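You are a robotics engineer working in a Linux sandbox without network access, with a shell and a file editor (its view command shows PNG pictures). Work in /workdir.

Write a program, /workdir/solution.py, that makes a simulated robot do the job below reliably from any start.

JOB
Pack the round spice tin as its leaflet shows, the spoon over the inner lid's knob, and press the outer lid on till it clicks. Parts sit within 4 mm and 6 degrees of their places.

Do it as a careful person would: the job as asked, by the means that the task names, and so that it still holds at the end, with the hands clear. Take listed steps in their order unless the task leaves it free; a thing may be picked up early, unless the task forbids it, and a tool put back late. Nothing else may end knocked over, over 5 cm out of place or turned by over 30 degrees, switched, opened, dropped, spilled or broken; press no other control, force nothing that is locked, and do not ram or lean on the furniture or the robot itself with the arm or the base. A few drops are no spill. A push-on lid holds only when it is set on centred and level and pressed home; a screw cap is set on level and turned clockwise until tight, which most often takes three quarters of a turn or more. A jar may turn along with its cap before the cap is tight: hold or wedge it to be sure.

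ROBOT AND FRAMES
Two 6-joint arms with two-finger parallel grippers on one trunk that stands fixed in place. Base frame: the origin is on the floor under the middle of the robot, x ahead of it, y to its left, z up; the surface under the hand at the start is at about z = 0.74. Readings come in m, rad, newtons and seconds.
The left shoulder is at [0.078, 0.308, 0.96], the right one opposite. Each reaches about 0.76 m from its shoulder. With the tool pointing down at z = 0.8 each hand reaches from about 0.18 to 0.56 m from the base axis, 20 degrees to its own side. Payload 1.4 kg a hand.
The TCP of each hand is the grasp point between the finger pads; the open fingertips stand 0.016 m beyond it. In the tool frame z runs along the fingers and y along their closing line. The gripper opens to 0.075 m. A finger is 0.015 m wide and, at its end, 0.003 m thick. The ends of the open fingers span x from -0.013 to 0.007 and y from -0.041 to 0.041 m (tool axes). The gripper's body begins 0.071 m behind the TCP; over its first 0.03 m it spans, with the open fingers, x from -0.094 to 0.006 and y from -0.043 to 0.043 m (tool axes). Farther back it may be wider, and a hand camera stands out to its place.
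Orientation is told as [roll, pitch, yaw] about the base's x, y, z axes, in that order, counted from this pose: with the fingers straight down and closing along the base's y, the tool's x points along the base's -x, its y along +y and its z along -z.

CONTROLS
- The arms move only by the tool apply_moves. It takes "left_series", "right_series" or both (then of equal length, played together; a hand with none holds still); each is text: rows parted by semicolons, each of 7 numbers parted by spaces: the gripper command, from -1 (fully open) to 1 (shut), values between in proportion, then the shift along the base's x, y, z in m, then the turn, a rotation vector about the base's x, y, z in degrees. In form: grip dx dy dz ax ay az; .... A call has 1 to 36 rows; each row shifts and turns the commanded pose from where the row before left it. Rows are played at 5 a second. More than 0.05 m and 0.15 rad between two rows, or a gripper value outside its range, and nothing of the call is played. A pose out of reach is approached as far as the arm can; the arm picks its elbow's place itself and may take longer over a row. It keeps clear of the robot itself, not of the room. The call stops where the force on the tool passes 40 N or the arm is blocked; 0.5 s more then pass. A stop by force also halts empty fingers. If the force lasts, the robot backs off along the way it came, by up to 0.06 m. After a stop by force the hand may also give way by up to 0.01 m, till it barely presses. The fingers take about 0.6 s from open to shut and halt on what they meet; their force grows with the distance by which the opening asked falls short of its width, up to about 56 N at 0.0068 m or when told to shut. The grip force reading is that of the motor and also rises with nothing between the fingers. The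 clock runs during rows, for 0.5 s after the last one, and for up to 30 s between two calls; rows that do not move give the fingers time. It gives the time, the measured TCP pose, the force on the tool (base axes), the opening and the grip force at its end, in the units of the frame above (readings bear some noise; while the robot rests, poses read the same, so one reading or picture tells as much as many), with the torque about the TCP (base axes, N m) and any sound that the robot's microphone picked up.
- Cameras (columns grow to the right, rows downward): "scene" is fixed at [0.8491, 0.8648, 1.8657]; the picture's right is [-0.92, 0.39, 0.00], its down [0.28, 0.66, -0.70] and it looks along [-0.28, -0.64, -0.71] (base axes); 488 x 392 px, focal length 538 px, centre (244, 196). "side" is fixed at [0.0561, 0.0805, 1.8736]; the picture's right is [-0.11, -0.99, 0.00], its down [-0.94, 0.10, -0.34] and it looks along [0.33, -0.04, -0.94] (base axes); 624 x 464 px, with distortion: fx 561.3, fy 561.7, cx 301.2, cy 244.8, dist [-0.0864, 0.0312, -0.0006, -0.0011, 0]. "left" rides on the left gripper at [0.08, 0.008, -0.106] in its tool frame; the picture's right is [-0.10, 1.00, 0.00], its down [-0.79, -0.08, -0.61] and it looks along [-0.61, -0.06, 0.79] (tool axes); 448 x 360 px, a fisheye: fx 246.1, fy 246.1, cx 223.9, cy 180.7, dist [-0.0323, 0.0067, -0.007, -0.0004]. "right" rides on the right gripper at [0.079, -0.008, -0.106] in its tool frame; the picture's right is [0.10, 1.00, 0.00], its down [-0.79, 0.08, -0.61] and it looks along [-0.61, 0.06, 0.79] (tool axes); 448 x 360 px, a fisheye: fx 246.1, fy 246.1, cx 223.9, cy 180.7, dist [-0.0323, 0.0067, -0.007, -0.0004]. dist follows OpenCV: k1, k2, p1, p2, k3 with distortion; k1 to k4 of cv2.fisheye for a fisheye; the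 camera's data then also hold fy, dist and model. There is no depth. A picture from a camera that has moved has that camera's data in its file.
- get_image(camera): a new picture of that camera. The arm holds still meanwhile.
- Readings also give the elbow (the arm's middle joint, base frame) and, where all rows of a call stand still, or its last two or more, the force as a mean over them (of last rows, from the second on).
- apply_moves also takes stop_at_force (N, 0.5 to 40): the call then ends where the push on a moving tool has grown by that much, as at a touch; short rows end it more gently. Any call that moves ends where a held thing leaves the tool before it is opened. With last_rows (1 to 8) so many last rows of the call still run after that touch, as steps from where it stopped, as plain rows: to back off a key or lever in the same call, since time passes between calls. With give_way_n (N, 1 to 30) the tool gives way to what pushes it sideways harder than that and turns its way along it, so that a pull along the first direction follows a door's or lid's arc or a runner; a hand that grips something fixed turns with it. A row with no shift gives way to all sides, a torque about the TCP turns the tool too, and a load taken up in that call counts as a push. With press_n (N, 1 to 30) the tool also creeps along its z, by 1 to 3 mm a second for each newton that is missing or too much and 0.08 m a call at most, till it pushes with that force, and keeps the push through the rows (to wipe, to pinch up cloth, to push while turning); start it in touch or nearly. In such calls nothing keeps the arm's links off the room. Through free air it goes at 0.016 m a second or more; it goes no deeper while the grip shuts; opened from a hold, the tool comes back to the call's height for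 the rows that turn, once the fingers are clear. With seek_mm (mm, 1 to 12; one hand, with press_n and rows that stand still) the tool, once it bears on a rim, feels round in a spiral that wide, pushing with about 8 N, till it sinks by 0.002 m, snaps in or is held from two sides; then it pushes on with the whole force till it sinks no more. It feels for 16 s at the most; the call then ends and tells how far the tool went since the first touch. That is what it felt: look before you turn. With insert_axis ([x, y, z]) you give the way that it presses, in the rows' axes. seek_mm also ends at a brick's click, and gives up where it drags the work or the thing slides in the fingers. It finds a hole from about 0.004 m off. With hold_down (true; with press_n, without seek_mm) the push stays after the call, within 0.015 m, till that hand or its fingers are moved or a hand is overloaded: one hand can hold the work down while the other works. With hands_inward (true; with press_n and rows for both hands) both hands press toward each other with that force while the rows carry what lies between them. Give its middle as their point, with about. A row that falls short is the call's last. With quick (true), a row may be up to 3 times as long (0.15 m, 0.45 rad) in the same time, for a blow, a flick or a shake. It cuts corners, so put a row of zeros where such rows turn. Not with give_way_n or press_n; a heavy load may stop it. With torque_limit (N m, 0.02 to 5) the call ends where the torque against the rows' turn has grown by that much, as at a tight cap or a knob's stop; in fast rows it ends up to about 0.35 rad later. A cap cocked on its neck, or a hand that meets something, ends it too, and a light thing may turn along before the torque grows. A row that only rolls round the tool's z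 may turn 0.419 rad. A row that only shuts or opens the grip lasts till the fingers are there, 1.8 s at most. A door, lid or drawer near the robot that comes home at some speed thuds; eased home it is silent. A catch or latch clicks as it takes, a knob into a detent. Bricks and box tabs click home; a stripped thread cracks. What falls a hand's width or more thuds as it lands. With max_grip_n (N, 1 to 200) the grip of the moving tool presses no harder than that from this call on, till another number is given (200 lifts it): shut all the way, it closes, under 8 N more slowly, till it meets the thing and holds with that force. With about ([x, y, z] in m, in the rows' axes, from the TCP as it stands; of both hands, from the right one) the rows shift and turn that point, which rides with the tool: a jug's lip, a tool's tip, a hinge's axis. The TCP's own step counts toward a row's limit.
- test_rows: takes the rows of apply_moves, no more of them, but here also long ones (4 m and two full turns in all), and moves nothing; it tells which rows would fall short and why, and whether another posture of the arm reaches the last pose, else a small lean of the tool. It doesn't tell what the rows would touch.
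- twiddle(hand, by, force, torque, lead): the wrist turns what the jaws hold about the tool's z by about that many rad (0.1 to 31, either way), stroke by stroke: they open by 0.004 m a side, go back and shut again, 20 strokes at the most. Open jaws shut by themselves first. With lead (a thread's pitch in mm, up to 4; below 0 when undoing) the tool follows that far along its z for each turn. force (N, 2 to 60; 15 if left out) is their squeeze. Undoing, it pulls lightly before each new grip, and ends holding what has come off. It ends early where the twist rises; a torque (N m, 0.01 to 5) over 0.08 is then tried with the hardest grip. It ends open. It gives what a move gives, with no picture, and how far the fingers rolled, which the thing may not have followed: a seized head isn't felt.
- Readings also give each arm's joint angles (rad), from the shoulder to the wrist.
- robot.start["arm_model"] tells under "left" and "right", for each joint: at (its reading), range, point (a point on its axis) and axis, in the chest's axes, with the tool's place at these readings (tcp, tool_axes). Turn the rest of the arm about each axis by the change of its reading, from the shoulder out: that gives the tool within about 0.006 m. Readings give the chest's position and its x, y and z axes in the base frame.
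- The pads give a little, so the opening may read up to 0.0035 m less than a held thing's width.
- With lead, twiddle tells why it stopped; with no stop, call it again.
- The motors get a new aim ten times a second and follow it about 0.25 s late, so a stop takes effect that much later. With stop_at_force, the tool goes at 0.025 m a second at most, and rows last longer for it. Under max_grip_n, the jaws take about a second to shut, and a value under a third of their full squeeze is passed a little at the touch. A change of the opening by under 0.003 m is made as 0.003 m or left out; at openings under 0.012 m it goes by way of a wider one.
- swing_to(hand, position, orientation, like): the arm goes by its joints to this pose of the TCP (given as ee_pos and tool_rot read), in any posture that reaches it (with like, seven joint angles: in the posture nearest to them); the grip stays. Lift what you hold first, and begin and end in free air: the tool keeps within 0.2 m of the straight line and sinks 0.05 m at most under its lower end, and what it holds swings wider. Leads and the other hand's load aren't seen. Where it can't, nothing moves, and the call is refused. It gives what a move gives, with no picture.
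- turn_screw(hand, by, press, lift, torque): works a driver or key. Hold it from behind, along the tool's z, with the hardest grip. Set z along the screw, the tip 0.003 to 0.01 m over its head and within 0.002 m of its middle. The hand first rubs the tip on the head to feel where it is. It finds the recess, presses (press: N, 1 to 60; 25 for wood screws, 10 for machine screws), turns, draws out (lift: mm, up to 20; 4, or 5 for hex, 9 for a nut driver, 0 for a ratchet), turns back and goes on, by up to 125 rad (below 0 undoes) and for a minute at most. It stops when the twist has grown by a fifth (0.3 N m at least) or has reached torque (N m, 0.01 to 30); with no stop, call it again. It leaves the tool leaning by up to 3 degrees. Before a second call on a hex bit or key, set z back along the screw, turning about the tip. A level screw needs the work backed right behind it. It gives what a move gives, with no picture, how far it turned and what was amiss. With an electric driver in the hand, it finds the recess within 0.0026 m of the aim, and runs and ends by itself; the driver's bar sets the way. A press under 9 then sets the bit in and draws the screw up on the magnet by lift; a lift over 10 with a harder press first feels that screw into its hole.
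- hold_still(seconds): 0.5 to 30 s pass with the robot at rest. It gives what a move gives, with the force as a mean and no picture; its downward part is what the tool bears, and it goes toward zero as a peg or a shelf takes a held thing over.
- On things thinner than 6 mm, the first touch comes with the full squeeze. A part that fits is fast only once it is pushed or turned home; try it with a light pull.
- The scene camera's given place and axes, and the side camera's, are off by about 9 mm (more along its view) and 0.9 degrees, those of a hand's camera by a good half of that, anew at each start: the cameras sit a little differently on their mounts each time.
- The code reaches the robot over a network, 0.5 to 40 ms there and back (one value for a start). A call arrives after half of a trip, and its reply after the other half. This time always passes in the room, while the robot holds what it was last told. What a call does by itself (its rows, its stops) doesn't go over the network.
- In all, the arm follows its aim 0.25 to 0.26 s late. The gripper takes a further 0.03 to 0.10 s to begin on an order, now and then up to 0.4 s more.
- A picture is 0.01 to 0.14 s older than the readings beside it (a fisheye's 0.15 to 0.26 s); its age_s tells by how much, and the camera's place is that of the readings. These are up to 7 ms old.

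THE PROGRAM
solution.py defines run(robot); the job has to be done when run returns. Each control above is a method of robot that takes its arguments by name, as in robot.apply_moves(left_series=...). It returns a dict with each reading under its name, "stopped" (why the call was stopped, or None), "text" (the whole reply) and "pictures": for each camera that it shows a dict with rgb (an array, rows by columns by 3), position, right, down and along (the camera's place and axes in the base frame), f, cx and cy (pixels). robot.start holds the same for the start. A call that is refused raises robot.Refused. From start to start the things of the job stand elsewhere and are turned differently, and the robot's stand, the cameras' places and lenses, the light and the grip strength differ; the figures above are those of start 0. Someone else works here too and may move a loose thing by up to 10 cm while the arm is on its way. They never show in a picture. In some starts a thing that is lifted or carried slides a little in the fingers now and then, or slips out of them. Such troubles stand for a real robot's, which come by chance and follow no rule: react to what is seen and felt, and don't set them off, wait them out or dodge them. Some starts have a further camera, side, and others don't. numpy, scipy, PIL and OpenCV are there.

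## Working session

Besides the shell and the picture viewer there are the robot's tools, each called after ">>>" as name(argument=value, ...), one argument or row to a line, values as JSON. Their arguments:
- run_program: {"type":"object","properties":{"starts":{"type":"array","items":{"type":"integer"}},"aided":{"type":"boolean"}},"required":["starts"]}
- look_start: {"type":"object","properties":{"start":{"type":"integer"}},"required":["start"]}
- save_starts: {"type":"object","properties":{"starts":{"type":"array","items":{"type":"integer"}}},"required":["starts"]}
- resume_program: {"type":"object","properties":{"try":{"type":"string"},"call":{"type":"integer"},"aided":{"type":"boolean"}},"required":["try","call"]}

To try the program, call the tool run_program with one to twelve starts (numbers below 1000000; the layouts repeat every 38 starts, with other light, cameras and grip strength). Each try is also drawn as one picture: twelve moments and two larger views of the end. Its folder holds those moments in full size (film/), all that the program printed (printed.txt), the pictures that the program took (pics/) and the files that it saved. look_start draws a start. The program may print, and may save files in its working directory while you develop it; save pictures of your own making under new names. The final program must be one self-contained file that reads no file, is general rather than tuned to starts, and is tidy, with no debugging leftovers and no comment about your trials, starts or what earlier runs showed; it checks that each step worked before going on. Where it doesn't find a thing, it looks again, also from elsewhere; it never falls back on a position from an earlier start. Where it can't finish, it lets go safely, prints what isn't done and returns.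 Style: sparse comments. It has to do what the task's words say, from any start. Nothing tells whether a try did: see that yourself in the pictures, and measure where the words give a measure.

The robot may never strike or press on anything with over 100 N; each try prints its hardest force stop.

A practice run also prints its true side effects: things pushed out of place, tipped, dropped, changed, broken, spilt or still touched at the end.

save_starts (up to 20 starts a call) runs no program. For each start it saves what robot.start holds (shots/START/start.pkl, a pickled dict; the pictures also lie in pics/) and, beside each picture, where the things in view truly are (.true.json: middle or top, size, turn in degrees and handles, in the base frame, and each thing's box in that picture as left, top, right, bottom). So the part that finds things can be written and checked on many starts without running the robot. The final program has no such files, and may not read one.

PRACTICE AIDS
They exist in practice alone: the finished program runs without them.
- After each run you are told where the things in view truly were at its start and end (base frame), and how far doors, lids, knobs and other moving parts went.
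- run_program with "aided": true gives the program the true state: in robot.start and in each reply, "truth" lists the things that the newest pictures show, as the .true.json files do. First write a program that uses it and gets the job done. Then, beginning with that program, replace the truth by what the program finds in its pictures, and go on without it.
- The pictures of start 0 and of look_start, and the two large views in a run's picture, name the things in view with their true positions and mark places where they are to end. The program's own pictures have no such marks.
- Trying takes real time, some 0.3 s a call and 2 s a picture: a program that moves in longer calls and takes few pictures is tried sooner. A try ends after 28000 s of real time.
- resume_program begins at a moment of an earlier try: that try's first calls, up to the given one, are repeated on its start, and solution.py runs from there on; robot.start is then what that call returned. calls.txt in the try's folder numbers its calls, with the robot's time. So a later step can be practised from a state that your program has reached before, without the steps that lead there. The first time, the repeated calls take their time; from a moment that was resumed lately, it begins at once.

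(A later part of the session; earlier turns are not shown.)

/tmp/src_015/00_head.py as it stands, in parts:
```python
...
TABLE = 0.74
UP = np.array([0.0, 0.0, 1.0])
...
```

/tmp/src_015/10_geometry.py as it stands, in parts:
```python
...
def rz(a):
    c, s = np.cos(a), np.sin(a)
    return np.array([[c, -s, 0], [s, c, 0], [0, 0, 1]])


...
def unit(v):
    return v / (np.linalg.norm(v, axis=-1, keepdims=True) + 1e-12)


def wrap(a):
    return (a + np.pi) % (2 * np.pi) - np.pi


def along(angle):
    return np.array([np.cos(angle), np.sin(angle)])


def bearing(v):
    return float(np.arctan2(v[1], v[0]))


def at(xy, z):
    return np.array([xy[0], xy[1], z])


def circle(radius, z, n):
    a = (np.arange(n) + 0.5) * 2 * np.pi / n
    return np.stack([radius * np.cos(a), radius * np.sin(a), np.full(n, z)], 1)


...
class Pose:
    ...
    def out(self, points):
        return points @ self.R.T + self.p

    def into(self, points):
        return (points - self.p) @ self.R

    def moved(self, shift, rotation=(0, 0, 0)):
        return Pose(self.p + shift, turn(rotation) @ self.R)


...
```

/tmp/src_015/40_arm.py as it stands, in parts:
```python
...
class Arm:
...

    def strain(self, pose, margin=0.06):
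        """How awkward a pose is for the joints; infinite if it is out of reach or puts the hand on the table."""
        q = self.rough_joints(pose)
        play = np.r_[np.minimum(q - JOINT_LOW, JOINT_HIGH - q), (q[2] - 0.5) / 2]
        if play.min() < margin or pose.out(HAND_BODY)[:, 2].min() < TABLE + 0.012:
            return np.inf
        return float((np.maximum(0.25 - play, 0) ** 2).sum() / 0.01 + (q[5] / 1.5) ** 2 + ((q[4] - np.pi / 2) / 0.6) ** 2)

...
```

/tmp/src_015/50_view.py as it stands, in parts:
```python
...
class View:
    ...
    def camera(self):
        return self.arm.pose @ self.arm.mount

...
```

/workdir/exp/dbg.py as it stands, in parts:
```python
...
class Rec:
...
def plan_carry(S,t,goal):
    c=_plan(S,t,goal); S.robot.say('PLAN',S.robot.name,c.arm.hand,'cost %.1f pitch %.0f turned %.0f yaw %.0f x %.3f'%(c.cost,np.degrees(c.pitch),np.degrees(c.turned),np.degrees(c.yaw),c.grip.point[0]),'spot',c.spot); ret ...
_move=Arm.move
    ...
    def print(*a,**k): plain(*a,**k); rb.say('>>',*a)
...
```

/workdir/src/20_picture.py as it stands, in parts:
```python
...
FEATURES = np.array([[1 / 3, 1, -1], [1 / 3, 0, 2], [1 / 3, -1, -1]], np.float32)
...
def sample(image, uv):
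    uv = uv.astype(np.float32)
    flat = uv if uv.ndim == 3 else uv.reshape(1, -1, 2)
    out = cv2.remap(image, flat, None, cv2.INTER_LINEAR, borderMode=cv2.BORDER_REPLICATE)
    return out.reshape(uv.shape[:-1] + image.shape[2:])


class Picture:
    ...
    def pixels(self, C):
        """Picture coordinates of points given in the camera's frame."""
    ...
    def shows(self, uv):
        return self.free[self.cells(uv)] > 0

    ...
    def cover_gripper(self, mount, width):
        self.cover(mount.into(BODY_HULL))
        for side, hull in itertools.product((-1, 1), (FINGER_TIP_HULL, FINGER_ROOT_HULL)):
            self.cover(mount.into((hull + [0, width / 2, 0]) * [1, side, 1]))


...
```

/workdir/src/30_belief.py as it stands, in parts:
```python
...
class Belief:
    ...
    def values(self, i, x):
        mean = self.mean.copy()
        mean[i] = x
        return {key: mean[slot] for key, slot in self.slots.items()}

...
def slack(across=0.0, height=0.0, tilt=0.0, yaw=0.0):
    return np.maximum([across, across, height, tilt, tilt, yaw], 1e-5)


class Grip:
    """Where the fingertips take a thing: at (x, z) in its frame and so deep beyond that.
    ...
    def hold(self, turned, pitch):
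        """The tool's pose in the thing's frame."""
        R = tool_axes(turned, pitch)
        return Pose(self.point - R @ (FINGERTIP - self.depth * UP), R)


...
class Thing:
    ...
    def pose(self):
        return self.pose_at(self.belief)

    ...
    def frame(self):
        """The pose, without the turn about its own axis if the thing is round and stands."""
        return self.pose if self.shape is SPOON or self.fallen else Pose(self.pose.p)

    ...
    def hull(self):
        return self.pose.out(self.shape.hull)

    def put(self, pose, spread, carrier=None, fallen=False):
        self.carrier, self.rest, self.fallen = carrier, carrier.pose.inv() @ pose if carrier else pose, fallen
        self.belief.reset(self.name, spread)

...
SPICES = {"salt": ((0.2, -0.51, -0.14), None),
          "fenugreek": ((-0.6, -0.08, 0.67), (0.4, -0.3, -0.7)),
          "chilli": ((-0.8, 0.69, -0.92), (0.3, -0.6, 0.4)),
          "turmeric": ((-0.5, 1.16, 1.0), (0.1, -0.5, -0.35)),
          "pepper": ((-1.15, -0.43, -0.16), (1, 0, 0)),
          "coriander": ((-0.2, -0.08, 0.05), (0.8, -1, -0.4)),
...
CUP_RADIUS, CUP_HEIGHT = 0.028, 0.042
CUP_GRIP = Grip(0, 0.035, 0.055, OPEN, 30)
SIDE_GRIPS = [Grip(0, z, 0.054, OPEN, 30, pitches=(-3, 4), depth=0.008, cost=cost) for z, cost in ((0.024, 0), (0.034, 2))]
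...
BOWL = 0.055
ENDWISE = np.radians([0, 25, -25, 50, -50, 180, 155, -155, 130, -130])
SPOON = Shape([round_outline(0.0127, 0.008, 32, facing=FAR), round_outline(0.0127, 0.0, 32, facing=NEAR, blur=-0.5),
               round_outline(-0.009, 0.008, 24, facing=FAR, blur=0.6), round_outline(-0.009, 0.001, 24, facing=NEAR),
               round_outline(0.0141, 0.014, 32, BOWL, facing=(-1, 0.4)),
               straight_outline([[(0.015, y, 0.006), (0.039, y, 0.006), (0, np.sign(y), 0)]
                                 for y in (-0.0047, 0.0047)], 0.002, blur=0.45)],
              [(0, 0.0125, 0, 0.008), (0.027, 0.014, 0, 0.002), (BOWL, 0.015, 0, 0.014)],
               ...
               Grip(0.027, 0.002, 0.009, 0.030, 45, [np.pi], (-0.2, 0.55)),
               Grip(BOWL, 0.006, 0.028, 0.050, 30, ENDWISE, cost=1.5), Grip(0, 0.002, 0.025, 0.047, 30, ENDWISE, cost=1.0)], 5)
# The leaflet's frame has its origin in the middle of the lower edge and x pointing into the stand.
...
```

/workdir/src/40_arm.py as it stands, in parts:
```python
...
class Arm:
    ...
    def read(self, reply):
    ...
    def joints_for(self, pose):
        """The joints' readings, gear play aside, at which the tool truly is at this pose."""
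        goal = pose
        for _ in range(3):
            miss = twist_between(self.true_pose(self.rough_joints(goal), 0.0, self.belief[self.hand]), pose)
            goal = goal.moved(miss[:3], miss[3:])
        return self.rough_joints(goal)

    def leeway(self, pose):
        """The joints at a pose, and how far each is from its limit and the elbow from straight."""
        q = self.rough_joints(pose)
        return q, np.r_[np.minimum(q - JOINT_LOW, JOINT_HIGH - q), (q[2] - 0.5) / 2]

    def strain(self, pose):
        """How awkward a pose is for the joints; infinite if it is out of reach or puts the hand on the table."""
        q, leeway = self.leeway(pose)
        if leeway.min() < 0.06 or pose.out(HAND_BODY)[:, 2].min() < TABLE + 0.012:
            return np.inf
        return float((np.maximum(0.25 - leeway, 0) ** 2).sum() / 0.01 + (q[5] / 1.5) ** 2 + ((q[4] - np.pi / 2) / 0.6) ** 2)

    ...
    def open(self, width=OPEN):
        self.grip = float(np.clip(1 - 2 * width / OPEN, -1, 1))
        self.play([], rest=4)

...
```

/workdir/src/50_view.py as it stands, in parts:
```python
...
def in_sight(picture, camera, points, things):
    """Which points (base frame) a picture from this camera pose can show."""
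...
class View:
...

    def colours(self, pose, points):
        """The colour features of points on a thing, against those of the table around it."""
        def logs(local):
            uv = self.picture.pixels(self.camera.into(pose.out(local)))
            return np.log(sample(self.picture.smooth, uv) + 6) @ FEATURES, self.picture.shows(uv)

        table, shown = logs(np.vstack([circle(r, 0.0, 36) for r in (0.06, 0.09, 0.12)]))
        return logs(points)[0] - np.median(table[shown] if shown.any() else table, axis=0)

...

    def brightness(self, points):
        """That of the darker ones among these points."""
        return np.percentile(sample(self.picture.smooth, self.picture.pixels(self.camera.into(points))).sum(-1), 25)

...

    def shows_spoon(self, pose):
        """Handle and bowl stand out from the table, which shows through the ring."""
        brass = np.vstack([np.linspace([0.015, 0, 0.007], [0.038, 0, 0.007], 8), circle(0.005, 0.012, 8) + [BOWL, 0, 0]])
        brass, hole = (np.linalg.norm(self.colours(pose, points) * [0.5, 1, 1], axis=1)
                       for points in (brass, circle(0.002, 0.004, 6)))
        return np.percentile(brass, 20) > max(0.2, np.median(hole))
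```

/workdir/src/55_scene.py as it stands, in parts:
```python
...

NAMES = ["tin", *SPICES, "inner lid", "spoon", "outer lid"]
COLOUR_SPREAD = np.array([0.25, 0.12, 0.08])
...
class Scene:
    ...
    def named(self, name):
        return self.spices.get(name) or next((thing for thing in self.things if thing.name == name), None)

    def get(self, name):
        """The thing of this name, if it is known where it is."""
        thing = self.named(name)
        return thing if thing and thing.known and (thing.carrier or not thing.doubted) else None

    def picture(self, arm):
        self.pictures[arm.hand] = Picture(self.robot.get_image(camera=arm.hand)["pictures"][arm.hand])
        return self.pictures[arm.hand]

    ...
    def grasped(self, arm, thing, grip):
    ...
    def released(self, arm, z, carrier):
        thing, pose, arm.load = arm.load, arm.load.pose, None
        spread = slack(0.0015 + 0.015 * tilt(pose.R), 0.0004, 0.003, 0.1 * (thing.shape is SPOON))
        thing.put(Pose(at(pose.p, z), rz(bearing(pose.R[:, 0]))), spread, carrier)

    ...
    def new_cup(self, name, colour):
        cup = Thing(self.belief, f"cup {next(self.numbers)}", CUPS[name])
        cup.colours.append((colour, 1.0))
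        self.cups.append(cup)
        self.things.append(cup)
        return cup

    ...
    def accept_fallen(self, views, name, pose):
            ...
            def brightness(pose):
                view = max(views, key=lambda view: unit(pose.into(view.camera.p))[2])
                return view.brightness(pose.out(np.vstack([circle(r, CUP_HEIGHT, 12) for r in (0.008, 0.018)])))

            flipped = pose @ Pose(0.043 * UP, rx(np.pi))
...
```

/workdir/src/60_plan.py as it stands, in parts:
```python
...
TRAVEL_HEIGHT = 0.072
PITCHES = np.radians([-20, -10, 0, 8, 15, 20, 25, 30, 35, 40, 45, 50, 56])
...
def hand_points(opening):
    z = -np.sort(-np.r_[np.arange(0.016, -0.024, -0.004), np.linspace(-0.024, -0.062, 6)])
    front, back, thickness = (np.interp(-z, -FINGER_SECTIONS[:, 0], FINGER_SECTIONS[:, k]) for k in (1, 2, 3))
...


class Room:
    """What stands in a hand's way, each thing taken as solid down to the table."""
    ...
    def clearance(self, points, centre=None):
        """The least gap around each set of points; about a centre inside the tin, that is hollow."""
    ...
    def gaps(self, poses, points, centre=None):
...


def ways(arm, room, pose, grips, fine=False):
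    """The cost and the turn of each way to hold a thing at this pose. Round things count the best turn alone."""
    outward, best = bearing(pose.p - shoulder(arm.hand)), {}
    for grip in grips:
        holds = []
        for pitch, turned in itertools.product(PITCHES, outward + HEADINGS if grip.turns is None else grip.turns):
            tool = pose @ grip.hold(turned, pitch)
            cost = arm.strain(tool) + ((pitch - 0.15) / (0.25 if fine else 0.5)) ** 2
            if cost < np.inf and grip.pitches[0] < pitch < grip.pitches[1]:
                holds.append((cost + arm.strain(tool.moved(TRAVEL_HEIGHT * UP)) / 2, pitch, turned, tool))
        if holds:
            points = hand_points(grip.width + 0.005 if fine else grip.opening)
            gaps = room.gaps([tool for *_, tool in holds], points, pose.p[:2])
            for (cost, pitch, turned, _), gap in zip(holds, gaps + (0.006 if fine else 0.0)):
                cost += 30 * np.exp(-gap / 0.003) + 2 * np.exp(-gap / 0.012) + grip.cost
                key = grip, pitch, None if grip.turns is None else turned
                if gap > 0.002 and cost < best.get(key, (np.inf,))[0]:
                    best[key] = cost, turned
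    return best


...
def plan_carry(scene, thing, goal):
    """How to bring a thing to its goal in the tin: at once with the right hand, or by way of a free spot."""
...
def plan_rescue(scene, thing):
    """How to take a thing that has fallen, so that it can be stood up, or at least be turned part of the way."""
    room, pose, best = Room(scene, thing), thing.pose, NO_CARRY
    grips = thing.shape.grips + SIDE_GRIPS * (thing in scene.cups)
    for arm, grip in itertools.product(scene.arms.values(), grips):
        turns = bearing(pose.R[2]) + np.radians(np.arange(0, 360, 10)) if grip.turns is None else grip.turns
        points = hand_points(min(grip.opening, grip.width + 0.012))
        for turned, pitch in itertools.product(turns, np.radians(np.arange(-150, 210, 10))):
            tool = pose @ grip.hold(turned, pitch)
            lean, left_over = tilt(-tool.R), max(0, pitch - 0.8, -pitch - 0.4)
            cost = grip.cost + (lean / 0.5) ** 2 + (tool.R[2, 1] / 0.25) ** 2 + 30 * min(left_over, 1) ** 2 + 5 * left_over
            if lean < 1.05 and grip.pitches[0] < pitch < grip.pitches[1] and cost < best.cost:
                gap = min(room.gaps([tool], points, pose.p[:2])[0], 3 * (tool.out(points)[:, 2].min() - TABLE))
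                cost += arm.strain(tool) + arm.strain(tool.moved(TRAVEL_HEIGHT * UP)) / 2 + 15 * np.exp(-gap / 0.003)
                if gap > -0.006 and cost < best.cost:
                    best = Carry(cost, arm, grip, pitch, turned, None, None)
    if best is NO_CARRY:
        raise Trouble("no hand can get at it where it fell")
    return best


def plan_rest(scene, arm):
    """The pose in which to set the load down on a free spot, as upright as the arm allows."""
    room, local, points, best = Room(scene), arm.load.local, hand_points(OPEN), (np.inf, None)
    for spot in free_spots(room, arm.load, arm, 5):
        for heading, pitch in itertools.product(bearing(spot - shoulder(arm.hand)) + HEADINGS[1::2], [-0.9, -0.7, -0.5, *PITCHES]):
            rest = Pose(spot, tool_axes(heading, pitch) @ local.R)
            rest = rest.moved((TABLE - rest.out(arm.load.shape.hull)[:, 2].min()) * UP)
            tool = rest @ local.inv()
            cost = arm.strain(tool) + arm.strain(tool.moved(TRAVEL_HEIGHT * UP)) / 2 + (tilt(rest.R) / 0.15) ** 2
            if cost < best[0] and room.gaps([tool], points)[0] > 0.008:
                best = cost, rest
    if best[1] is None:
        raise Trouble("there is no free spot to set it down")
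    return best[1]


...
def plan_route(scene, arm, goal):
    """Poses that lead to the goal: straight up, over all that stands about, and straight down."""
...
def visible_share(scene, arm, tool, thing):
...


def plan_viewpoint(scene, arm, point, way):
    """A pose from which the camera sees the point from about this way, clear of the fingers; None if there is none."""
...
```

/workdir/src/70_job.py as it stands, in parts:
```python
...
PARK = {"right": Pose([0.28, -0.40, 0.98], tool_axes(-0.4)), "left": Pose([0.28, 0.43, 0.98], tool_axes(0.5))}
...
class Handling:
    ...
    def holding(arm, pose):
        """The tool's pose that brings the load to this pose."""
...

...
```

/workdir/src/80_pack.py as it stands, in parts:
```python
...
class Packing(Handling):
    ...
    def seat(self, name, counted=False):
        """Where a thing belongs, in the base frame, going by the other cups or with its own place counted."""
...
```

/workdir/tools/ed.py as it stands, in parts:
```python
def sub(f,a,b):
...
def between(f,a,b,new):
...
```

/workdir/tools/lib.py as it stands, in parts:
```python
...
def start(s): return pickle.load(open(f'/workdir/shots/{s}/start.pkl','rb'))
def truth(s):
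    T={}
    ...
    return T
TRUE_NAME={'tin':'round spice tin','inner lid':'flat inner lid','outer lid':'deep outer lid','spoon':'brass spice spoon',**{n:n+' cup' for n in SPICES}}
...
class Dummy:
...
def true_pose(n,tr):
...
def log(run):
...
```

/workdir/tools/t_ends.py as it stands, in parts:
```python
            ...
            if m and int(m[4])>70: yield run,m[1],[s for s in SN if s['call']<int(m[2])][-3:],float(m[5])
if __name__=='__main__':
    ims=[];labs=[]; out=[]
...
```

```bash
cd /workdir/tools; export OMP_NUM_THREADS=1 OPENBLAS_NUM_THREADS=1; cat ed.py; python3 - <<'E'
from ed import *
sub('50_view.py','''    def colours(self, pose, points):
        """The colour features of points on a thing, against those of the table around it."""
        def logs(local):
            uv = self.picture.pixels(self.camera.into(pose.out(local)))
            return np.log(sample(self.picture.smooth, uv) + 6) @ FEATURES, self.picture.shows(uv)

        table, shown = logs(np.vstack([circle(r, 0.0, 36) for r in (0.06, 0.09, 0.12)]))
''','''    def colours(self, points):
        """The colour features of points on a thing, against those of the table around it."""
        def logs(where):
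            uv = self.picture.pixels(self.camera.into(where))
            return np.log(sample(self.picture.smooth, uv) + 6) @ FEATURES, self.picture.shows(uv)

        table, shown = logs(at(points.mean(0), TABLE) + np.vstack([circle(r, 0.0, 36) for r in (0.06, 0.09, 0.12)]))
''')
between('50_view.py','    def brightness(self, points):','    def shows_spoon','''    def end_brightness(self, pose):
        """That of the end of a lying cup; if it is hidden, a value between a shaded mouth and a foot."""
        points = pose.out(CUP_MOUTH)
        shown = in_sight(self.picture, self.camera, points, self.things)
        return np.percentile(self.colours(points)[shown, 0], 25) if shown.any() else -0.68

    def spice_colour(self, pose):
        return np.median(self.colours(pose.out(CUP_MOUTH)), 0)

''')
sub('50_view.py','self.colours(pose, points) * [0.5, 1, 1]','self.colours(pose.out(points)) * [0.5, 1, 1]')
sub('30_belief.py','CUP_GRIP = Grip(','CUP_MOUTH = np.vstack([circle(radius, CUP_HEIGHT, 12) for radius in (0.006, 0.013, 0.019)])\nCUP_GRIP = Grip(')
sub('55_scene.py','''                view = max(views, key=lambda view: unit(pose.into(view.camera.p))[2])
                return view.brightness(pose.out(np.vstack([circle(r, CUP_HEIGHT, 12) for r in (0.008, 0.018)])))
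''','''                return max(views, key=lambda view: unit(pose.into(view.camera.p))[2]).end_brightness(pose)
''')
E
sed -n 165,185p ../src/50_view.py
cat > t_plan.py <<'E'
from lib import *
exec(open('/workdir/src/80_pack.py').read())
def world_job(s):
    T=truth(s); J=Packing(Dummy(start(s))); S=J.scene
    for h,a in S.arms.items(): S.pictures[h].cover_gripper(a.mount,a.width)
    for t in S.things: t.put(true_pose(t.name,T[TRUE_NAME[t.name]]),slack())
    for n in SPICES:
        c=S.spices[n]=S.new_cup(n,SPICES[n][0]); c.put(true_pose(n,T[TRUE_NAME[n]]),slack())
    L=T.get('spice tin leaflet')
    if L:
        yaw=wrap(2*np.radians(L['yaw']+90))/2 if abs(wrap(2*np.radians(L['yaw']))/2)>np.pi/4 else wrap(2*np.radians(L['yaw']))/2
        S.leaflet.put(Pose(at(np.array(L['centre'][:2])-.0965*along(yaw),TABLE),rz(yaw)),slack())
    return J
def jump(a,pose): a.q=a.joints_for(pose)
def dry(J,names=NAMES[1:]):
    S=J.scene; txt=[]; tot=0
    for n in names:
        t=S.named(n); w=n[:3]+':'
        for k in range(3):
            try:
                goal=J.seat(n); c=plan_carry(S,t,goal); a=c.arm
                for b in S.arms.values():
                    if b is not a: plan_route(S,b,PARK[b.hand]); jump(b,PARK[b.hand])
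                tool=t.frame@c.grip.hold(c.turned,c.pitch); a.width=c.grip.opening; up=(t.shape.height-c.grip.point[2]+.048)*UP
                if visible_share(S,a,tool.moved(up),t)<.5: w+='(blind%s)'%('!' if plan_viewpoint(S,a,t.hull.mean(0),UP) is None else '')
                plan_route(S,a,tool.moved(up)); jump(a,tool); a.width=c.grip.width; S.grasped(a,t,c.grip); jump(a,tool.moved(.072*UP))
                dest=Pose(goal.p,goal.R if n=='spoon' else rz(c.yaw)) if c.spot is None else Pose(c.spot,rz(c.yaw)); dest=J.holding(a,dest); lift=(.03 if n in('inner lid','spoon','outer lid') and c.spot is None else .064)*UP
                plan_route(S,a,dest.moved(lift)); jump(a,dest); S.released(a,t.pose.p[2],S.tin if c.spot is None else None); jump(a,dest.moved(.055*UP))
            except Trouble as e:
                w+='FAIL '+str(e)+' '; S.arms['right'].load=S.arms['left'].load=None; t.put(J.seat(n),slack(),S.tin); break
            w+='%s%d/%.0f '%(a.hand[0].upper() if c.spot is not None else '',np.degrees(c.pitch),c.cost)
            if c.spot is None: tot+=c.cost; break
        txt.append(w)
    return tot,''.join(txt)
if __name__=='__main__':
  for s in map(int,sys.argv[1:]) if sys.argv[1:] else range(38):
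    t0=time.time(); tot,txt=dry(world_job(s)); print(s,'%.0fs %.0f'%(time.time()-t0,tot),txt,flush=True)
E
python3 t_plan.py 17 0
```

```text
def sub(f,a,b):
    f='/workdir/src/'+f if '/' not in f else f
    s=open(f).read(); assert s.count(a)==1,(f,s.count(a),a[:80]); open(f,'w').write(s.replace(a,b))
def between(f,a,b,new):
    f='/workdir/src/'+f if '/' not in f else f
    s=open(f).read(); assert s.count(a)==1,(f,s.count(a),a); i=s.index(a); j=s.index(b,i+1) if b else len(s); open(f,'w').write(s[:i]+new+s[j:])
        votes = edge_votes(self.picture, shape.fallen, p, R, blur, turning=True) * (1 + blur) / 2
        return votes + sum(weight * patch_votes(self.picture, patch, self.likeness(colour), p, R)
                           for patch, colour, weight in shape.patches)

    def end_brightness(self, pose):
        """That of the end of a lying cup; if it is hidden, a value between a shaded mouth and a foot."""
        points = pose.out(CUP_MOUTH)
        shown = in_sight(self.picture, self.camera, points, self.things)
        return np.percentile(self.colours(points)[shown, 0], 25) if shown.any() else -0.68

    def spice_colour(self, pose):
        return np.median(self.colours(pose.out(CUP_MOUTH)), 0)

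    def shows_spoon(self, pose):
        """Handle and bowl stand out from the table, which shows through the ring."""
        brass = np.vstack([np.linspace([0.015, 0, 0.007], [0.038, 0, 0.007], 8), circle(0.005, 0.012, 8) + [BOWL, 0, 0]])
        brass, hole = (np.linalg.norm(self.colours(pose.out(points)) * [0.5, 1, 1], axis=1)
                       for points in (brass, circle(0.002, 0.004, 6)))
        return np.percentile(brass, 20) > max(0.2, np.median(hole))
17 13s 32 sal:L8/4 14/0 fen:L40/9 8/2 chi:L40/8 14/2 tur:14/3 pep:29/7 cor:L14/7 25/4 cum:L8/13 20/10 inn:14/1 spo:FAIL no hand can get at it out:25/2 
0 11s 37 sal:20/1 fen:L25/6 8/2 chi:L14/6 0/2 tur:14/3 pep:L0/7 14/3 cor:L8/7 20/3 cum:25/11 inn:8/1 spo:14/6 out:25/3 
```

```bash
cd /workdir/tools; export OMP_NUM_THREADS=1 OPENBLAS_NUM_THREADS=1; cat > t_sp.py <<'E'
from t_plan import *
J=world_job(17); S=J.scene; dry(J,NAMES[1:-2]); t=S.spoon; print(t.pose.p,np.degrees(bearing(t.pose.R[:,0])),'leaflet',S.leaflet.pose.p,np.degrees(bearing(S.leaflet.pose.R[:,0])),S.outer.xy,S.tin.xy)
room=Room(S,t)
for arm in S.arms.values():
  for gi,g in enumerate(SPOON.grips):
    best=[]
    for turned in np.radians(np.arange(-180,180,10)):
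      for pitch in PITCHES:
        tool=t.pose@g.hold(turned,pitch); q,l=arm.leeway(tool); best.append((l.min(),np.degrees(turned),np.degrees(pitch),arm.strain(tool),room.gaps([tool],hand_points(g.opening))[0],l.argmin()))
    best=[b for b in best if b[3]<np.inf and b[4]>0]; print(arm.hand,gi,len(best),[(int(b[1]),int(b[2]),round(b[3],1),round(b[4]*1000)) for b in sorted(best,key=lambda b:b[3])[:12]])
E
python3 t_sp.py; (python3 t_plan.py $(seq 1 16) > /tmp/plan_a.txt &  python3 t_plan.py $(seq 18 37) > /tmp/plan_b.txt; wait; cat /tmp/plan_a.txt /tmp/plan_b.txt)
```

```text
1 11s 31 sal:20/1 fen:L29/7 8/2 chi:L20/6 0/2 tur:0/3 pep:14/4 cor:20/3 cum:L8/10 0/7 inn:8/1 spo:L8/11 0/4 out:25/3 
2 12s 30 sal:L0/4 14/0 fen:8/2 chi:L8/6 14/2 tur:0/3 pep:14/4 cor:L14/6 14/3 cum:L8/11 14/8 inn:8/2 spo:R0/13 8/5 out:8/0 
3 13s 65 sal:25/2 fen:L14/14 35/10 chi:L8/5 14/2 tur:14/4 pep:35/9 cor:35/7 cum:L8/17 35/14 inn:25/3 spo:L0/15 29/10 out:29/3 
4 9s 35 sal:20/1 fen:L14/6 8/3 chi:0/3 tur:20/5 pep:29/6 cor:L20/6 14/3 cum:L8/10 0/7 inn:8/1 spo:R-20/17 0/5 out:14/1 
5 11s 32 sal:20/1 fen:20/5 chi:L14/6 0/2 tur:0/3 pep:14/3 cor:14/3 cum:L8/10 0/7 inn:8/1 spo:R0/11 0/4 out:25/2 
6 9s 40 sal:25/2 fen:L8/6 8/2 chi:L20/6 14/2 tur:0/3 pep:14/3 cor:35/7 cum:20/9 inn:8/1 spo:8/9 out:R45/7 8/1 
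7 13s 38 sal:L8/4 14/1 fen:L20/6 8/2 chi:L20/7 0/2 tur:14/3 pep:25/5 cor:L25/8 25/4 cum:L8/12 20/9 inn:14/1 spo:14/7 out:25/2 
8 13s 40 sal:25/2 fen:L40/10 8/2 chi:L14/5 0/2 tur:14/3 pep:35/10 cor:L29/8 14/3 cum:L8/11 14/8 inn:8/1 spo:L8/8 8/5 out:29/4 
9 12s 38 sal:25/3 fen:L8/6 8/2 chi:L35/8 0/2 tur:14/3 pep:L25/7 14/3 cor:L45/10 20/4 cum:20/9 inn:8/1 spo:14/7 out:25/2 
10 14s 31 sal:25/2 fen:L14/6 8/2 chi:L8/6 14/2 tur:0/3 pep:L25/7 14/4 cor:L8/6 14/3 cum:14/8 inn:8/1 spo:L8/11 8/5 out:R40/6 8/0 
11 12s 35 sal:L8/3 8/0 fen:25/5 chi:L20/6 0/2 tur:14/3 pep:14/4 cor:L29/7 14/3 cum:L8/10 8/7 inn:8/1 spo:14/9 out:8/0 
12 13s 56 sal:L14/5 20/2 fen:L35/13 -10/8 chi:L8/6 14/2 tur:14/3 pep:35/8 cor:29/6 cum:29/13 inn:20/3 spo:L8/14 25/8 out:25/2 
13 15s 29 sal:L8/3 8/0 fen:L14/6 8/2 chi:L14/5 0/2 tur:L8/6 0/3 pep:L8/7 14/4 cor:L56/12 14/3 cum:R35/13 8/7 inn:8/1 spo:L0/9 0/5 out:20/1 
14 13s 32 sal:8/0 fen:L25/6 8/2 chi:L25/7 0/2 tur:14/3 pep:20/4 cor:L29/8 20/3 cum:L8/11 14/8 inn:8/1 spo:L8/9 8/5 out:14/1 
15 12s 42 sal:14/0 fen:L8/6 8/3 chi:L50/11 14/2 tur:20/5 pep:L8/8 20/4 cor:L14/7 25/4 cum:25/12 inn:14/2 spo:20/8 out:20/2 
16 14s 36 sal:L0/4 8/0 fen:25/6 chi:L8/6 0/2 tur:14/3 pep:14/4 cor:L14/6 14/3 cum:L8/11 8/8 inn:8/1 spo:L0/11 8/4 out:35/5 
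18 14s 32 sal:29/3 fen:8/3 chi:L8/5 0/2 tur:L20/6 14/3 pep:14/4 cor:L50/10 14/3 cum:L8/11 14/8 inn:8/1 spo:L8/9 8/4 out:R50/8 8/0 
19 10s 32 sal:20/2 fen:8/2 chi:14/2 tur:L14/6 0/3 pep:14/4 cor:29/5 cum:L8/11 8/7 inn:8/1 spo:R0/12 8/4 out:20/2 
20 12s 33 sal:L8/4 8/0 fen:14/4 chi:L20/6 14/2 tur:0/3 pep:0/5 cor:29/5 cum:8/8 inn:8/1 spo:R8/11 8/4 out:8/0 
21 13s 40 sal:L45/8 14/1 fen:L25/8 8/3 chi:L8/5 14/2 tur:14/3 pep:L8/7 20/4 cor:25/4 cum:29/15 inn:14/1 spo:R0/11 20/6 out:R45/8 20/1 
22 12s 38 sal:29/3 fen:R29/7 8/2 chi:14/2 tur:14/3 pep:29/7 cor:L25/7 20/3 cum:L8/12 20/9 inn:8/1 spo:L14/11 14/6 out:14/1 
23 14s 43 sal:L8/4 14/1 fen:L29/9 14/5 chi:L25/7 14/3 tur:14/3 pep:L8/8 20/5 cor:29/5 cum:25/12 inn:14/2 spo:R0/12 20/6 out:20/1 
24 11s 29 sal:8/0 fen:L29/7 8/2 chi:L8/5 0/2 tur:L29/8 0/3 pep:20/5 cor:L0/7 14/3 cum:L8/10 0/7 inn:8/1 spo:14/5 out:8/0 
25 15s 36 sal:L8/4 14/0 fen:L29/7 8/2 chi:L8/5 0/2 tur:0/3 pep:20/4 cor:L29/8 25/4 cum:L8/13 20/10 inn:14/1 spo:L14/12 14/6 out:29/3 
26 15s 32 sal:14/0 fen:L40/8 8/2 chi:25/5 tur:L8/6 14/3 pep:L25/7 14/3 cor:L56/12 20/3 cum:L8/11 14/8 inn:8/1 spo:8/5 out:14/1 
27 12s 37 sal:8/0 fen:20/4 chi:L8/6 0/2 tur:14/3 pep:(blind)L0/7 14/3 cor:29/5 cum:L8/11 0/7 inn:8/2 spo:0/9 out:14/1 
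28 10s 32 sal:0/1 fen:8/2 chi:L8/5 0/2 tur:(blind)0/4 pep:14/4 cor:29/5 cum:14/9 inn:8/1 spo:R8/10 0/4 out:14/1 
29 15s 47 sal:L25/5 14/1 fen:L35/11 14/5 chi:L8/6 14/2 tur:L8/7 14/3 pep:25/6 cor:L8/8 29/5 cum:29/13 inn:20/2 spo:L8/12 20/8 out:20/1 
30 12s 53 sal:L25/6 20/1 fen:-10/7 chi:20/3 tur:14/3 pep:29/7 cor:L40/11 29/5 cum:L8/16 29/13 inn:20/2 spo:R0/13 25/8 out:29/3 
31 11s 40 sal:29/4 fen:8/2 chi:L14/5 0/2 tur:20/4 pep:L8/7 14/4 cor:L8/7 25/4 cum:20/10 inn:14/1 spo:14/8 out:R40/6 14/1 
32 9s 33 sal:8/0 fen:8/2 chi:L20/6 0/2 tur:0/3 pep:14/3 cor:29/4 cum:L20/11 8/7 inn:8/1 spo:0/7 out:20/1 
33 11s 35 sal:20/1 fen:L14/6 8/3 chi:(blind)L0/6 14/2 tur:(blind)0/4 pep:0/6 cor:25/4 cum:L8/11 0/7 inn:0/3 spo:L8/8 0/4 out:8/0 
34 11s 36 sal:25/2 fen:20/5 chi:L14/6 0/3 tur:0/3 pep:14/3 cor:14/4 cum:L8/11 14/8 inn:8/1 spo:L-20/13 8/4 out:25/2 
35 11s 64 sal:L20/7 25/3 fen:29/9 chi:14/2 tur:L8/7 14/4 pep:35/8 cor:35/7 cum:L45/20 35/14 inn:25/3 spo:29/12 out:25/3 
36 12s 35 sal:L8/4 8/1 fen:20/5 chi:L20/6 0/2 tur:0/3 pep:L14/7 14/4 cor:20/4 cum:8/8 inn:8/1 spo:R0/11 0/5 out:25/3 
37 13s 38 sal:29/5 fen:L8/6 8/2 chi:L25/6 0/2 tur:14/4 pep:14/4 cor:L56/13 20/3 cum:L56/17 14/8 inn:8/1 spo:8/5 out:25/3 Traceback (most recent call last):
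  File "/workdir/tools/t_sp.py", line 2, in <module>
    J=world_job(17); S=J.scene; dry(J,NAMES[1:-2]); t=S.spoon; print(t.pose.p,np.degrees(bearing(t.pose.R[:,0])),'leaflet',S.leaflet.pose.p,np.degrees(bearing(S.leaflet.pose.R[:,0])),S.outer.xy,S.tin.xy)
                                                                                                                           ^^^^^^^^^^^^^^
  File "/workdir/src/30_belief.py", line 118, in pose
    return self.pose_at(self.belief)
           ~~~~~~~~~~~~^^^^^^^^^^^^^
  File "/workdir/src/30_belief.py", line 110, in pose_at
    return self.carrier.pose_at(values) @ self.local_at(values) if self.carrier else self.local_at(values)
                                                                                     ~~~~~~~~~~~~~^^^^^^^^
  File "/workdir/src/30_belief.py", line 107, in local_at
    return self.rest @ Pose(values[self.name][:3], turn(values[self.name][3:]))
                            ~~~~~~^^^^^^^^^^^
  File "/workdir/src/30_belief.py", line 11, in __getitem__
    return self.mean[self.slots[key]]
                     ~~~~~~~~~~^^^^^
KeyError: 'leaflet'
```

View /workdir/runs/014_start17/film.png

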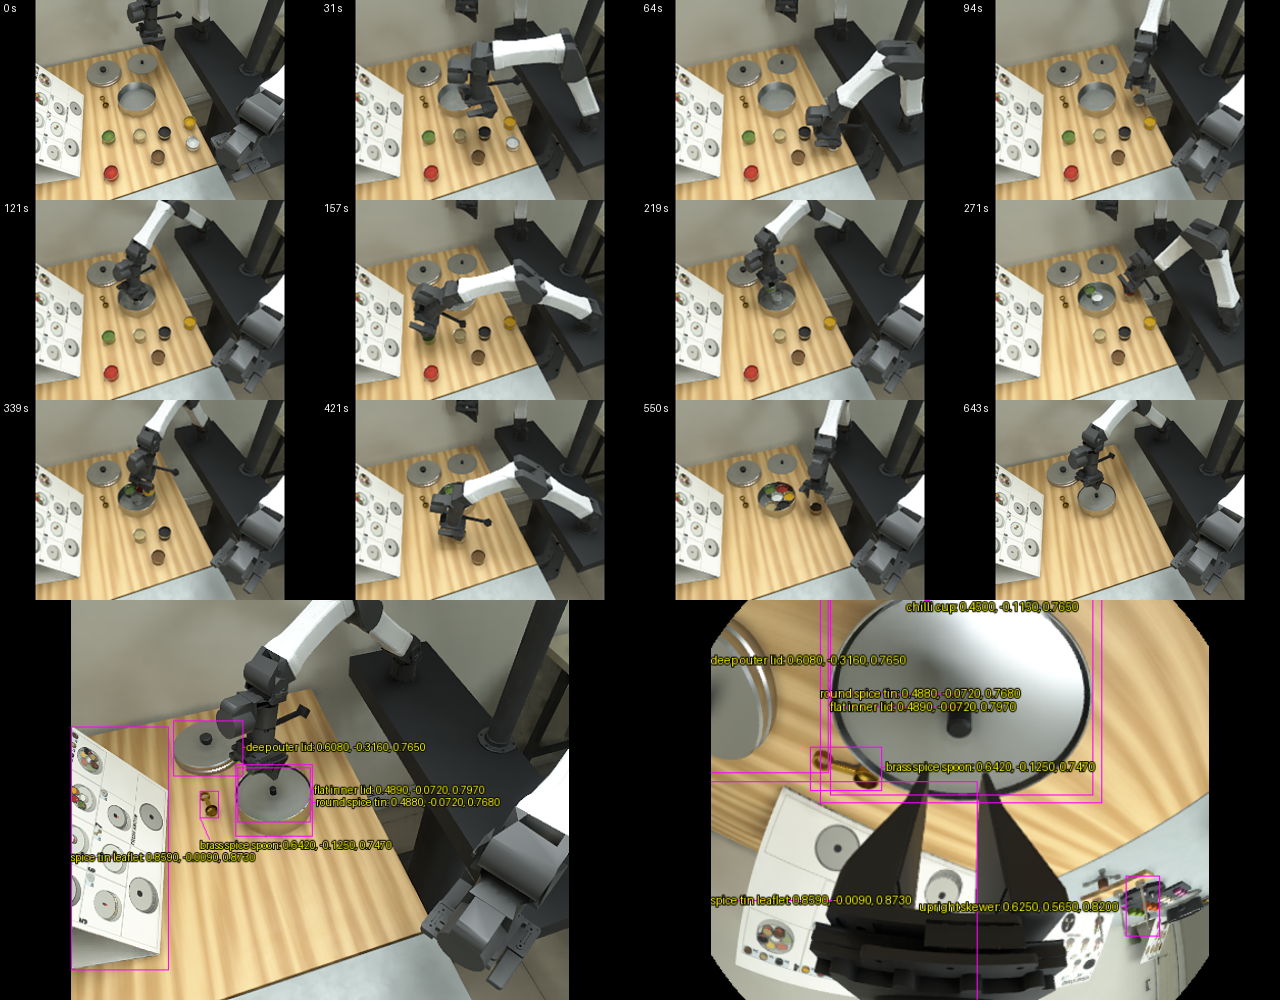

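```bash
cd /workdir/tools; export OMP_NUM_THREADS=1 OPENBLAS_NUM_THREADS=1; sed -i "s/'leaflet',S.leaflet.pose.p,np.degrees(bearing(S.leaflet.pose.R\[:,0\])),//" t_sp.py; python3 t_sp.py
```

```text
[ 0.65 -0.15  0.74] 99.0 [ 0.61 -0.32] [ 0.49 -0.07]
right 0 8 [(-70, 40, 0.1, 9), (-70, 35, 0.1, 13), (-70, 45, 0.1, 3), (-59, 40, 0.3, 9), (-59, 45, 0.3, 6), (-59, 35, 0.5, 11), (-50, 35, 1.8, 9), (-70, 29, 2.7, 13)]
right 1 8 [(-70, 40, 0.1, 8), (-70, 45, 0.1, 3), (-70, 35, 0.1, 11), (-59, 40, 0.3, 9), (-59, 45, 0.3, 4), (-59, 35, 0.5, 13), (-50, 35, 1.8, 9), (-70, 29, 2.7, 10)]
right 2 1 [(-40, 40, 1.8, 1)]
right 3 10 [(-80, 35, 0.0, 17), (-80, 40, 0.0, 14), (-80, 45, 0.0, 11), (-70, 35, 0.1, 16), (-70, 40, 0.1, 15), (-70, 45, 0.2, 12), (-59, 35, 0.5, 9), (-80, 29, 1.6, 17), (-50, 35, 1.9, 9), (-70, 29, 2.2, 21)]
left 0 0 []
left 1 0 []
left 2 0 []
left 3 0 []
```

```bash
cd /workdir/tools; export OMP_NUM_THREADS=1 OPENBLAS_NUM_THREADS=1; cat >> t_sp.py <<'E'
arm=J.right
print(ways(arm,room,t.frame,SPOON.grips))
for tu in (-50,-60,-70):
  for p in (30,35,40,45):
    tool=t.pose@SPOON.grips[3].hold(np.radians(tu),np.radians(p)); print(tu,p,arm.leeway(tool)[1],arm.leeway(tool.moved(.072*UP))[1])
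E
python3 t_sp.py | tail -14
```

```text
left 3 0 []
{}
-50 30 [ 2.77  0.6   0.28  0.61  1.22  1.47 -0.09] [ 2.77  0.7   0.21  0.43  1.22  1.47 -0.13]
-50 35 [2.76 0.8  0.73 0.92 1.17 1.47 0.13] [2.76 0.87 0.58 0.7  1.17 1.47 0.06]
-50 40 [2.74 0.89 0.94 1.12 1.11 1.49 0.24] [2.74 0.99 0.85 0.93 1.11 1.49 0.19]
-50 45 [2.72 0.94 1.1  1.3  1.05 1.51 0.32] [2.72 1.06 1.04 1.11 1.05 1.51 0.29]
-60 30 [2.79 0.73 0.57 0.8  1.31 1.64 0.05] [ 2.79  0.7   0.21  0.48  1.31  1.64 -0.13]
-60 35 [2.77 0.87 0.87 1.05 1.26 1.65 0.2 ] [2.77 0.96 0.75 0.85 1.26 1.65 0.14]
-60 40 [2.76 0.94 1.06 1.25 1.22 1.66 0.3 ] [2.76 1.06 0.99 1.06 1.22 1.66 0.26]
-60 45 [2.75 0.99 1.21 1.43 1.18 1.68 0.37] [2.75 1.12 1.16 1.25 1.18 1.68 0.35]
-70 30 [2.8  0.78 0.67 0.89 1.39 1.81 0.1 ] [2.8  0.83 0.47 0.64 1.39 1.81 0.  ]
-70 35 [2.79 0.9  0.94 1.13 1.37 1.82 0.24] [2.79 1.   0.84 0.93 1.37 1.82 0.19]
-70 40 [2.79 0.97 1.13 1.33 1.34 1.83 0.33] [2.79 1.09 1.07 1.14 1.34 1.83 0.3 ]
-70 45 [2.78 1.02 1.28 1.52 1.32 1.84 0.41] [2.78 1.16 1.24 1.33 1.32 1.84 0.39]
```

```bash
cd /workdir/tools; export OMP_NUM_THREADS=1 OPENBLAS_NUM_THREADS=1; python3 - <<'E'
from ed import *
sub('40_arm.py','def strain(self, pose):','def strain(self, pose, margin=0.06):')
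sub('40_arm.py','leeway.min() < 0.06 or','leeway.min() < margin or')
sub('60_plan.py','''def ways(arm, room''','''def lift_strain(arm, tool):
    return arm.strain(tool) + arm.strain(tool.moved(TRAVEL_HEIGHT * UP), 0.01) / 2


def ways(arm, room''')
sub('60_plan.py','''            cost = arm.strain(tool) + ((pitch - 0.15) / (0.25 if fine else 0.5)) ** 2
            if cost < np.inf and grip.pitches[0] < pitch < grip.pitches[1]:
                holds.append((cost + arm.strain(tool.moved(TRAVEL_HEIGHT * UP)) / 2, pitch, turned, tool))
''','''            cost = lift_strain(arm, tool) + ((pitch - 0.15) / (0.25 if fine else 0.5)) ** 2
            if cost < np.inf and grip.pitches[0] < pitch < grip.pitches[1]:
                holds.append((cost, pitch, turned, tool))
''')
sub('60_plan.py','cost += arm.strain(tool) + arm.strain(tool.moved(TRAVEL_HEIGHT * UP)) / 2 + 15','cost += lift_strain(arm, tool) + 15')
sub('60_plan.py','cost = arm.strain(tool) + arm.strain(tool.moved(TRAVEL_HEIGHT * UP)) / 2 + (tilt','cost = lift_strain(arm, tool) + (tilt')
sub('30_belief.py','''ENDWISE = np.radians([0, 25, -25, 50, -50, 180, 155, -155, 130, -130])
''','''ENDWISE = np.radians([0, 25, -25, 50, -50, 180, 155, -155, 130, -130])
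CROSSWISE = np.radians([62, -62, 118, -118])
''')
sub('30_belief.py','''               Grip(BOWL, 0.006, 0.028, 0.050, 30, ENDWISE, cost=1.5), Grip(0, 0.002, 0.025, 0.047, 30, ENDWISE, cost=1.0)], 5)''',
'''               Grip(BOWL, 0.006, 0.028, 0.050, 30, ENDWISE, cost=1.5), Grip(0, 0.002, 0.025, 0.047, 30, ENDWISE, cost=1.0),
               Grip(BOWL, 0.006, 0.028, 0.056, 30, CROSSWISE, cost=6), Grip(0, 0.002, 0.025, 0.056, 30, CROSSWISE, cost=5)], 5)''')
E
cat > t_sp2.py <<'E'
from t_plan import *
rng=np.random.default_rng(int(sys.argv[1])); bad=n=0
print([(s,np.round(truth(s)[TRUE_NAME['spoon']]['centre'][:2],2).tolist()) for s in range(38)]) if sys.argv[1]=='0' else 0
for s in range(int(sys.argv[1]),38,2):
    J=world_job(s); S=J.scene
    for m in NAMES[1:-2]: S.named(m).put(J.seat(m),slack(),S.tin)
    for name in ('spoon','outer lid'):
      t=S.named(name); P=t.pose; room=Room(S,t)
      for k in range(7 if name=='spoon' else 3):
        for _ in range(50):
            Q=Pose(P.p+(k>0)*at(rng.uniform(.04,.1)*along(rng.uniform(0,7)),0),rz(rng.uniform(-.3,.3)*(k>0))@P.R)
            if room.clearance(Q.out(t.shape.hull))>.012: break
        t.put(Q,slack()); n+=1
        try: c=plan_carry(S,t,J.seat(name)); txt='%.0f'%c.cost
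        except Trouble as e: txt='FAIL'; bad+=1
        if txt=='FAIL' or c.cost>20: print(s,name,Q.p[:2],'yaw %.0f'%np.degrees(bearing(Q.R[:,0])),'tin',S.tin.xy,txt,flush=True)
      t.put(J.seat(name),slack(),S.tin)
print(bad,n)
E
python3 t_plan.py 17; python3 t_sp2.py 0 > /tmp/a.txt & python3 t_sp2.py 1 > /tmp/b.txt; wait; cat /tmp/a.txt /tmp/b.txt
```

```text
17 13s 38 sal:L8/4 14/0 fen:L40/9 8/2 chi:L40/8 14/2 tur:14/3 pep:29/7 cor:L14/7 25/4 cum:L8/13 20/10 inn:14/1 spo:R35/19 14/6 out:25/2 
[(0, [0.34, -0.13]), (1, [0.23, -0.14]), (2, [0.22, -0.16]), (3, [0.44, 0.17]), (4, [0.2, -0.06]), (5, [0.27, -0.25]), (6, [0.34, -0.17]), (7, [0.3, -0.12]), (8, [0.33, 0.15]), (9, [0.34, -0.14]), (10, [0.26, 0.11]), (11, [0.25, -0.19]), (12, [0.27, -0.13]), (13, [0.31, 0.17]), (14, [0.38, 0.23]), (15, [0.3, -0.12]), (16, [0.23, -0.04]), (17, [0.64, -0.12]), (18, [0.27, -0.1]), (19, [0.28, -0.16]), (20, [0.26, -0.22]), (21, [0.36, -0.16]), (22, [0.28, -0.15]), (23, [0.28, -0.06]), (24, [0.52, -0.06]), (25, [0.34, -0.11]), (26, [0.3, -0.07]), (27, [0.23, 0.01]), (28, [0.26, -0.21]), (29, [0.31, -0.08]), (30, [0.38, -0.16]), (31, [0.34, -0.15]), (32, [0.29, -0.24]), (33, [0.42, 0.11]), (34, [0.2, 0.12]), (35, [0.34, -0.11]), (36, [0.23, 0.01]), (37, [0.32, 0.04])]
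4 spoon [ 0.26 -0.06] yaw 136 tin [ 0.38 -0.07] 20
18 outer lid [ 0.78 -0.37] yaw -2 tin [ 0.47 -0.12] FAIL
1 190
17 spoon [ 0.71 -0.22] yaw 113 tin [ 0.49 -0.07] 32
17 spoon [ 0.68 -0.13] yaw 115 tin [ 0.49 -0.07] 31
17 spoon [ 0.72 -0.13] yaw 94 tin [ 0.49 -0.07] FAIL
17 spoon [ 0.72 -0.12] yaw 88 tin [ 0.49 -0.07] FAIL
17 spoon [ 0.6  -0.19] yaw 101 tin [ 0.49 -0.07] 23
21 outer lid [ 0.78 -0.42] yaw -5 tin [ 0.53 -0.12] FAIL
3 190
```

```bash
cd /workdir; for d in runs/01[1-4]_start*; do echo "$d: $(grep -E 'push|snap' $d/trace.txt | sed -E 's/ +/ /g' | sed -E 's/.*push \[-?0.0 -?0.0 (.*)\] F \[.* (.*)\] moved \[.* (.*)\]/\1(\2,\3)/' | tr '\n' ' ')"; done; echo; for d in runs/014_start*; do echo "$d $(grep -o '?[a-z]*:' $d/trace.txt | sort | uniq -c | tr -d '\n')"; done
```

```text
runs/011_start0: 
runs/011_start2: 
runs/011_start5: 
runs/011_start9: 
runs/012_start0: 
runs/012_start5: 
runs/013_start0: 
runs/013_start17: 
runs/013_start2: 
runs/013_start3: 
runs/013_start5: 377 push [ -0.0 -0.0 -8.0] F [ -0.3 -0.2 10.2] moved [ -0.9 -0.4 -0.6] 378 push [ -0.0 -0.0 -16.0] F [ 0.3 -0.1 17.8] moved [ -1.5 -0.9 -1.6] 379 !! None ['heard: snap'] 379 push [ -0.0 -0.0 -22.0] F [ -0.8 -0.1 21.4] moved [ -3.6 -1.5 -3.1] 380 push [ 0.0 0.0 0.0] F [ -0.5 -0.5 0.2] moved [ 4.8 1.7 3.7] 
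runs/013_start9: 
runs/014_start0: 365 push [ -0.0 -0.0 -8.0] F [ 0.4 0.0 8.0] moved [ -1.2 -0.4 -1.4] 366 push [ -0.0 -0.0 -16.0] F [ -0.3 -0.5 16.9] moved [ -2.0 -0.9 -2.2] 367 !! None ['heard: snap'] 367 push [ -0.0 -0.0 -22.0] F [ -0.8 0.4 23.2] moved [ -3.2 -1.2 -3.7] 368 push [ 0.0 0.0 0.0] F [ -1.8 0.5 1.3] moved [ 5.3 2.7 5.8] 
runs/014_start1: 390 push [ -0.0 -0.0 -8.0] F [ -2.0 -0.6 9.0] moved [ -0.8 -0.4 -0.7] 391 push [ -0.0 -0.0 -16.0] F [ -0.3 -0.5 15.6] moved [ -1.7 -0.6 -0.8] 392 push [ -0.0 -0.0 -22.0] F [ -0.1 -0.2 21.3] moved [ -2.7 -1.1 -2.2] 393 !! None ['heard: snap', 'stops so far: 4'] 393 push [ -0.0 -0.0 -28.0] F [ -1.4 -1.0 27.1] moved [ -2.9 -0.9 -5.3] 394 push [ 0.0 0.0 0.0] F [ -1.1 1.1 2.5] moved [ 7.3 2.3 7.5] 
runs/014_start12: 
runs/014_start17: 
runs/014_start2: 
runs/014_start27: 437 push [ -0.0 -0.0 -8.0] F [ -0.2 0.2 9.2] moved [ -0.5 -0.1 -0.5] 438 push [ -0.0 -0.0 -16.0] F [ 0.6 0.3 18.0] moved [ -0.9 -0.4 -1.3] 439 !! None ['heard: snap'] 439 push [ -0.0 -0.0 -22.0] F [ -0.2 1.4 22.1] moved [ -1.7 -0.5 -2.0] 440 push [ 0.0 0.0 0.0] F [ 0.3 -0.5 1.0] moved [ 2.2 1.3 2.5] 
runs/014_start3: 401 push [ -0.0 -0.0 -8.0] F [ 1.1 1.7 9.9] moved [ -1.0 -0.6 -2.3] 402 push [ -0.0 -0.0 -16.0] F [ 0.1 0.3 17.5] moved [ -2.3 -1.4 -3.1] 403 !! None ['heard: snap'] 403 push [ -0.0 -0.0 -22.0] F [ 0.2 0.7 23.2] moved [ -1.7 -1.1 -4.9] 404 push [ 0.0 0.0 0.0] F [ 0.2 1.4 1.6] moved [ 4.2 2.4 8.4] 
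runs/014_start4: 
runs/014_start6: 374 push [ -0.0 -0.0 -8.0] F [ -2.0 0.3 8.4] moved [ -0.6 -0.2 -0.6] 375 push [ -0.0 -0.0 -16.0] F [ -0.4 -1.2 15.5] moved [ -1.0 -0.2 -1.4] 376 !! None ['heard: snap'] 376 push [ -0.0 -0.0 -22.0] F [ 0.4 -0.1 21.8] moved [ -1.1 -0.2 -2.2] 377 push [ 0.0 0.0 0.0] F [ 0.1 0.0 1.0] moved [ 2.6 0.8 3.2] 
runs/014_start7: 384 push [ -0.0 -0.0 -8.0] F [ -2.1 0.0 8.0] moved [ -0.7 -1.0 -1.0] 385 push [ -0.0 -0.0 -16.0] F [ 0.0 0.5 16.8] moved [ -1.3 -1.1 -1.5] 386 !! None ['heard: snap'] 386 push [ -0.0 -0.0 -22.0] F [ -0.9 -0.4 22.0] moved [ -2.3 -1.2 -2.9] 387 push [ 0.0 0.0 0.0] F [ -0.8 -0.8 0.2] moved [ 3.7 2.2 4.1] 
runs/014_start8: 
runs/014_start9: 382 push [ -0.0 -0.0 -8.0] F [ -2.3 -1.0 9.8] moved [ -1.0 -0.8 -1.2] 383 push [ -0.0 -0.0 -16.0] F [ -0.2 0.1 16.1] moved [ -1.3 -1.5 -1.1] 384 !! None ['heard: snap'] 384 push [ -0.0 -0.0 -22.0] F [ -3.1 0.2 22.5] moved [ -1.7 -1.6 -2.6] 385 push [ 0.0 0.0 0.0] F [ -1.1 -0.5 1.3] moved [ 3.5 3.2 3.3] 

runs/014_start0       2 ?salt:      1 ?tin:
runs/014_start1       1 ?coria:      5 ?salt:
runs/014_start12 
runs/014_start17       1 ?coria:      5 ?salt:
runs/014_start2 
runs/014_start27       1 ?coria:      2 ?salt:
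runs/014_start3       1 ?salt:
runs/014_start4       1 ?coria:     12 ?salt:     14 ?turme:
runs/014_start6       1 ?coria:
runs/014_start7       2 ?cumin:      5 ?salt:
runs/014_start8       2 ?salt:
runs/014_start9       6 ?salt:grep: runs/014_start12/trace.txt: No such file or directory
grep: runs/014_start2/trace.txt: No such file or directory
grep: runs/014_start12/trace.txt: No such file or directory
grep: runs/014_start2/trace.txt: No such file or directory
```

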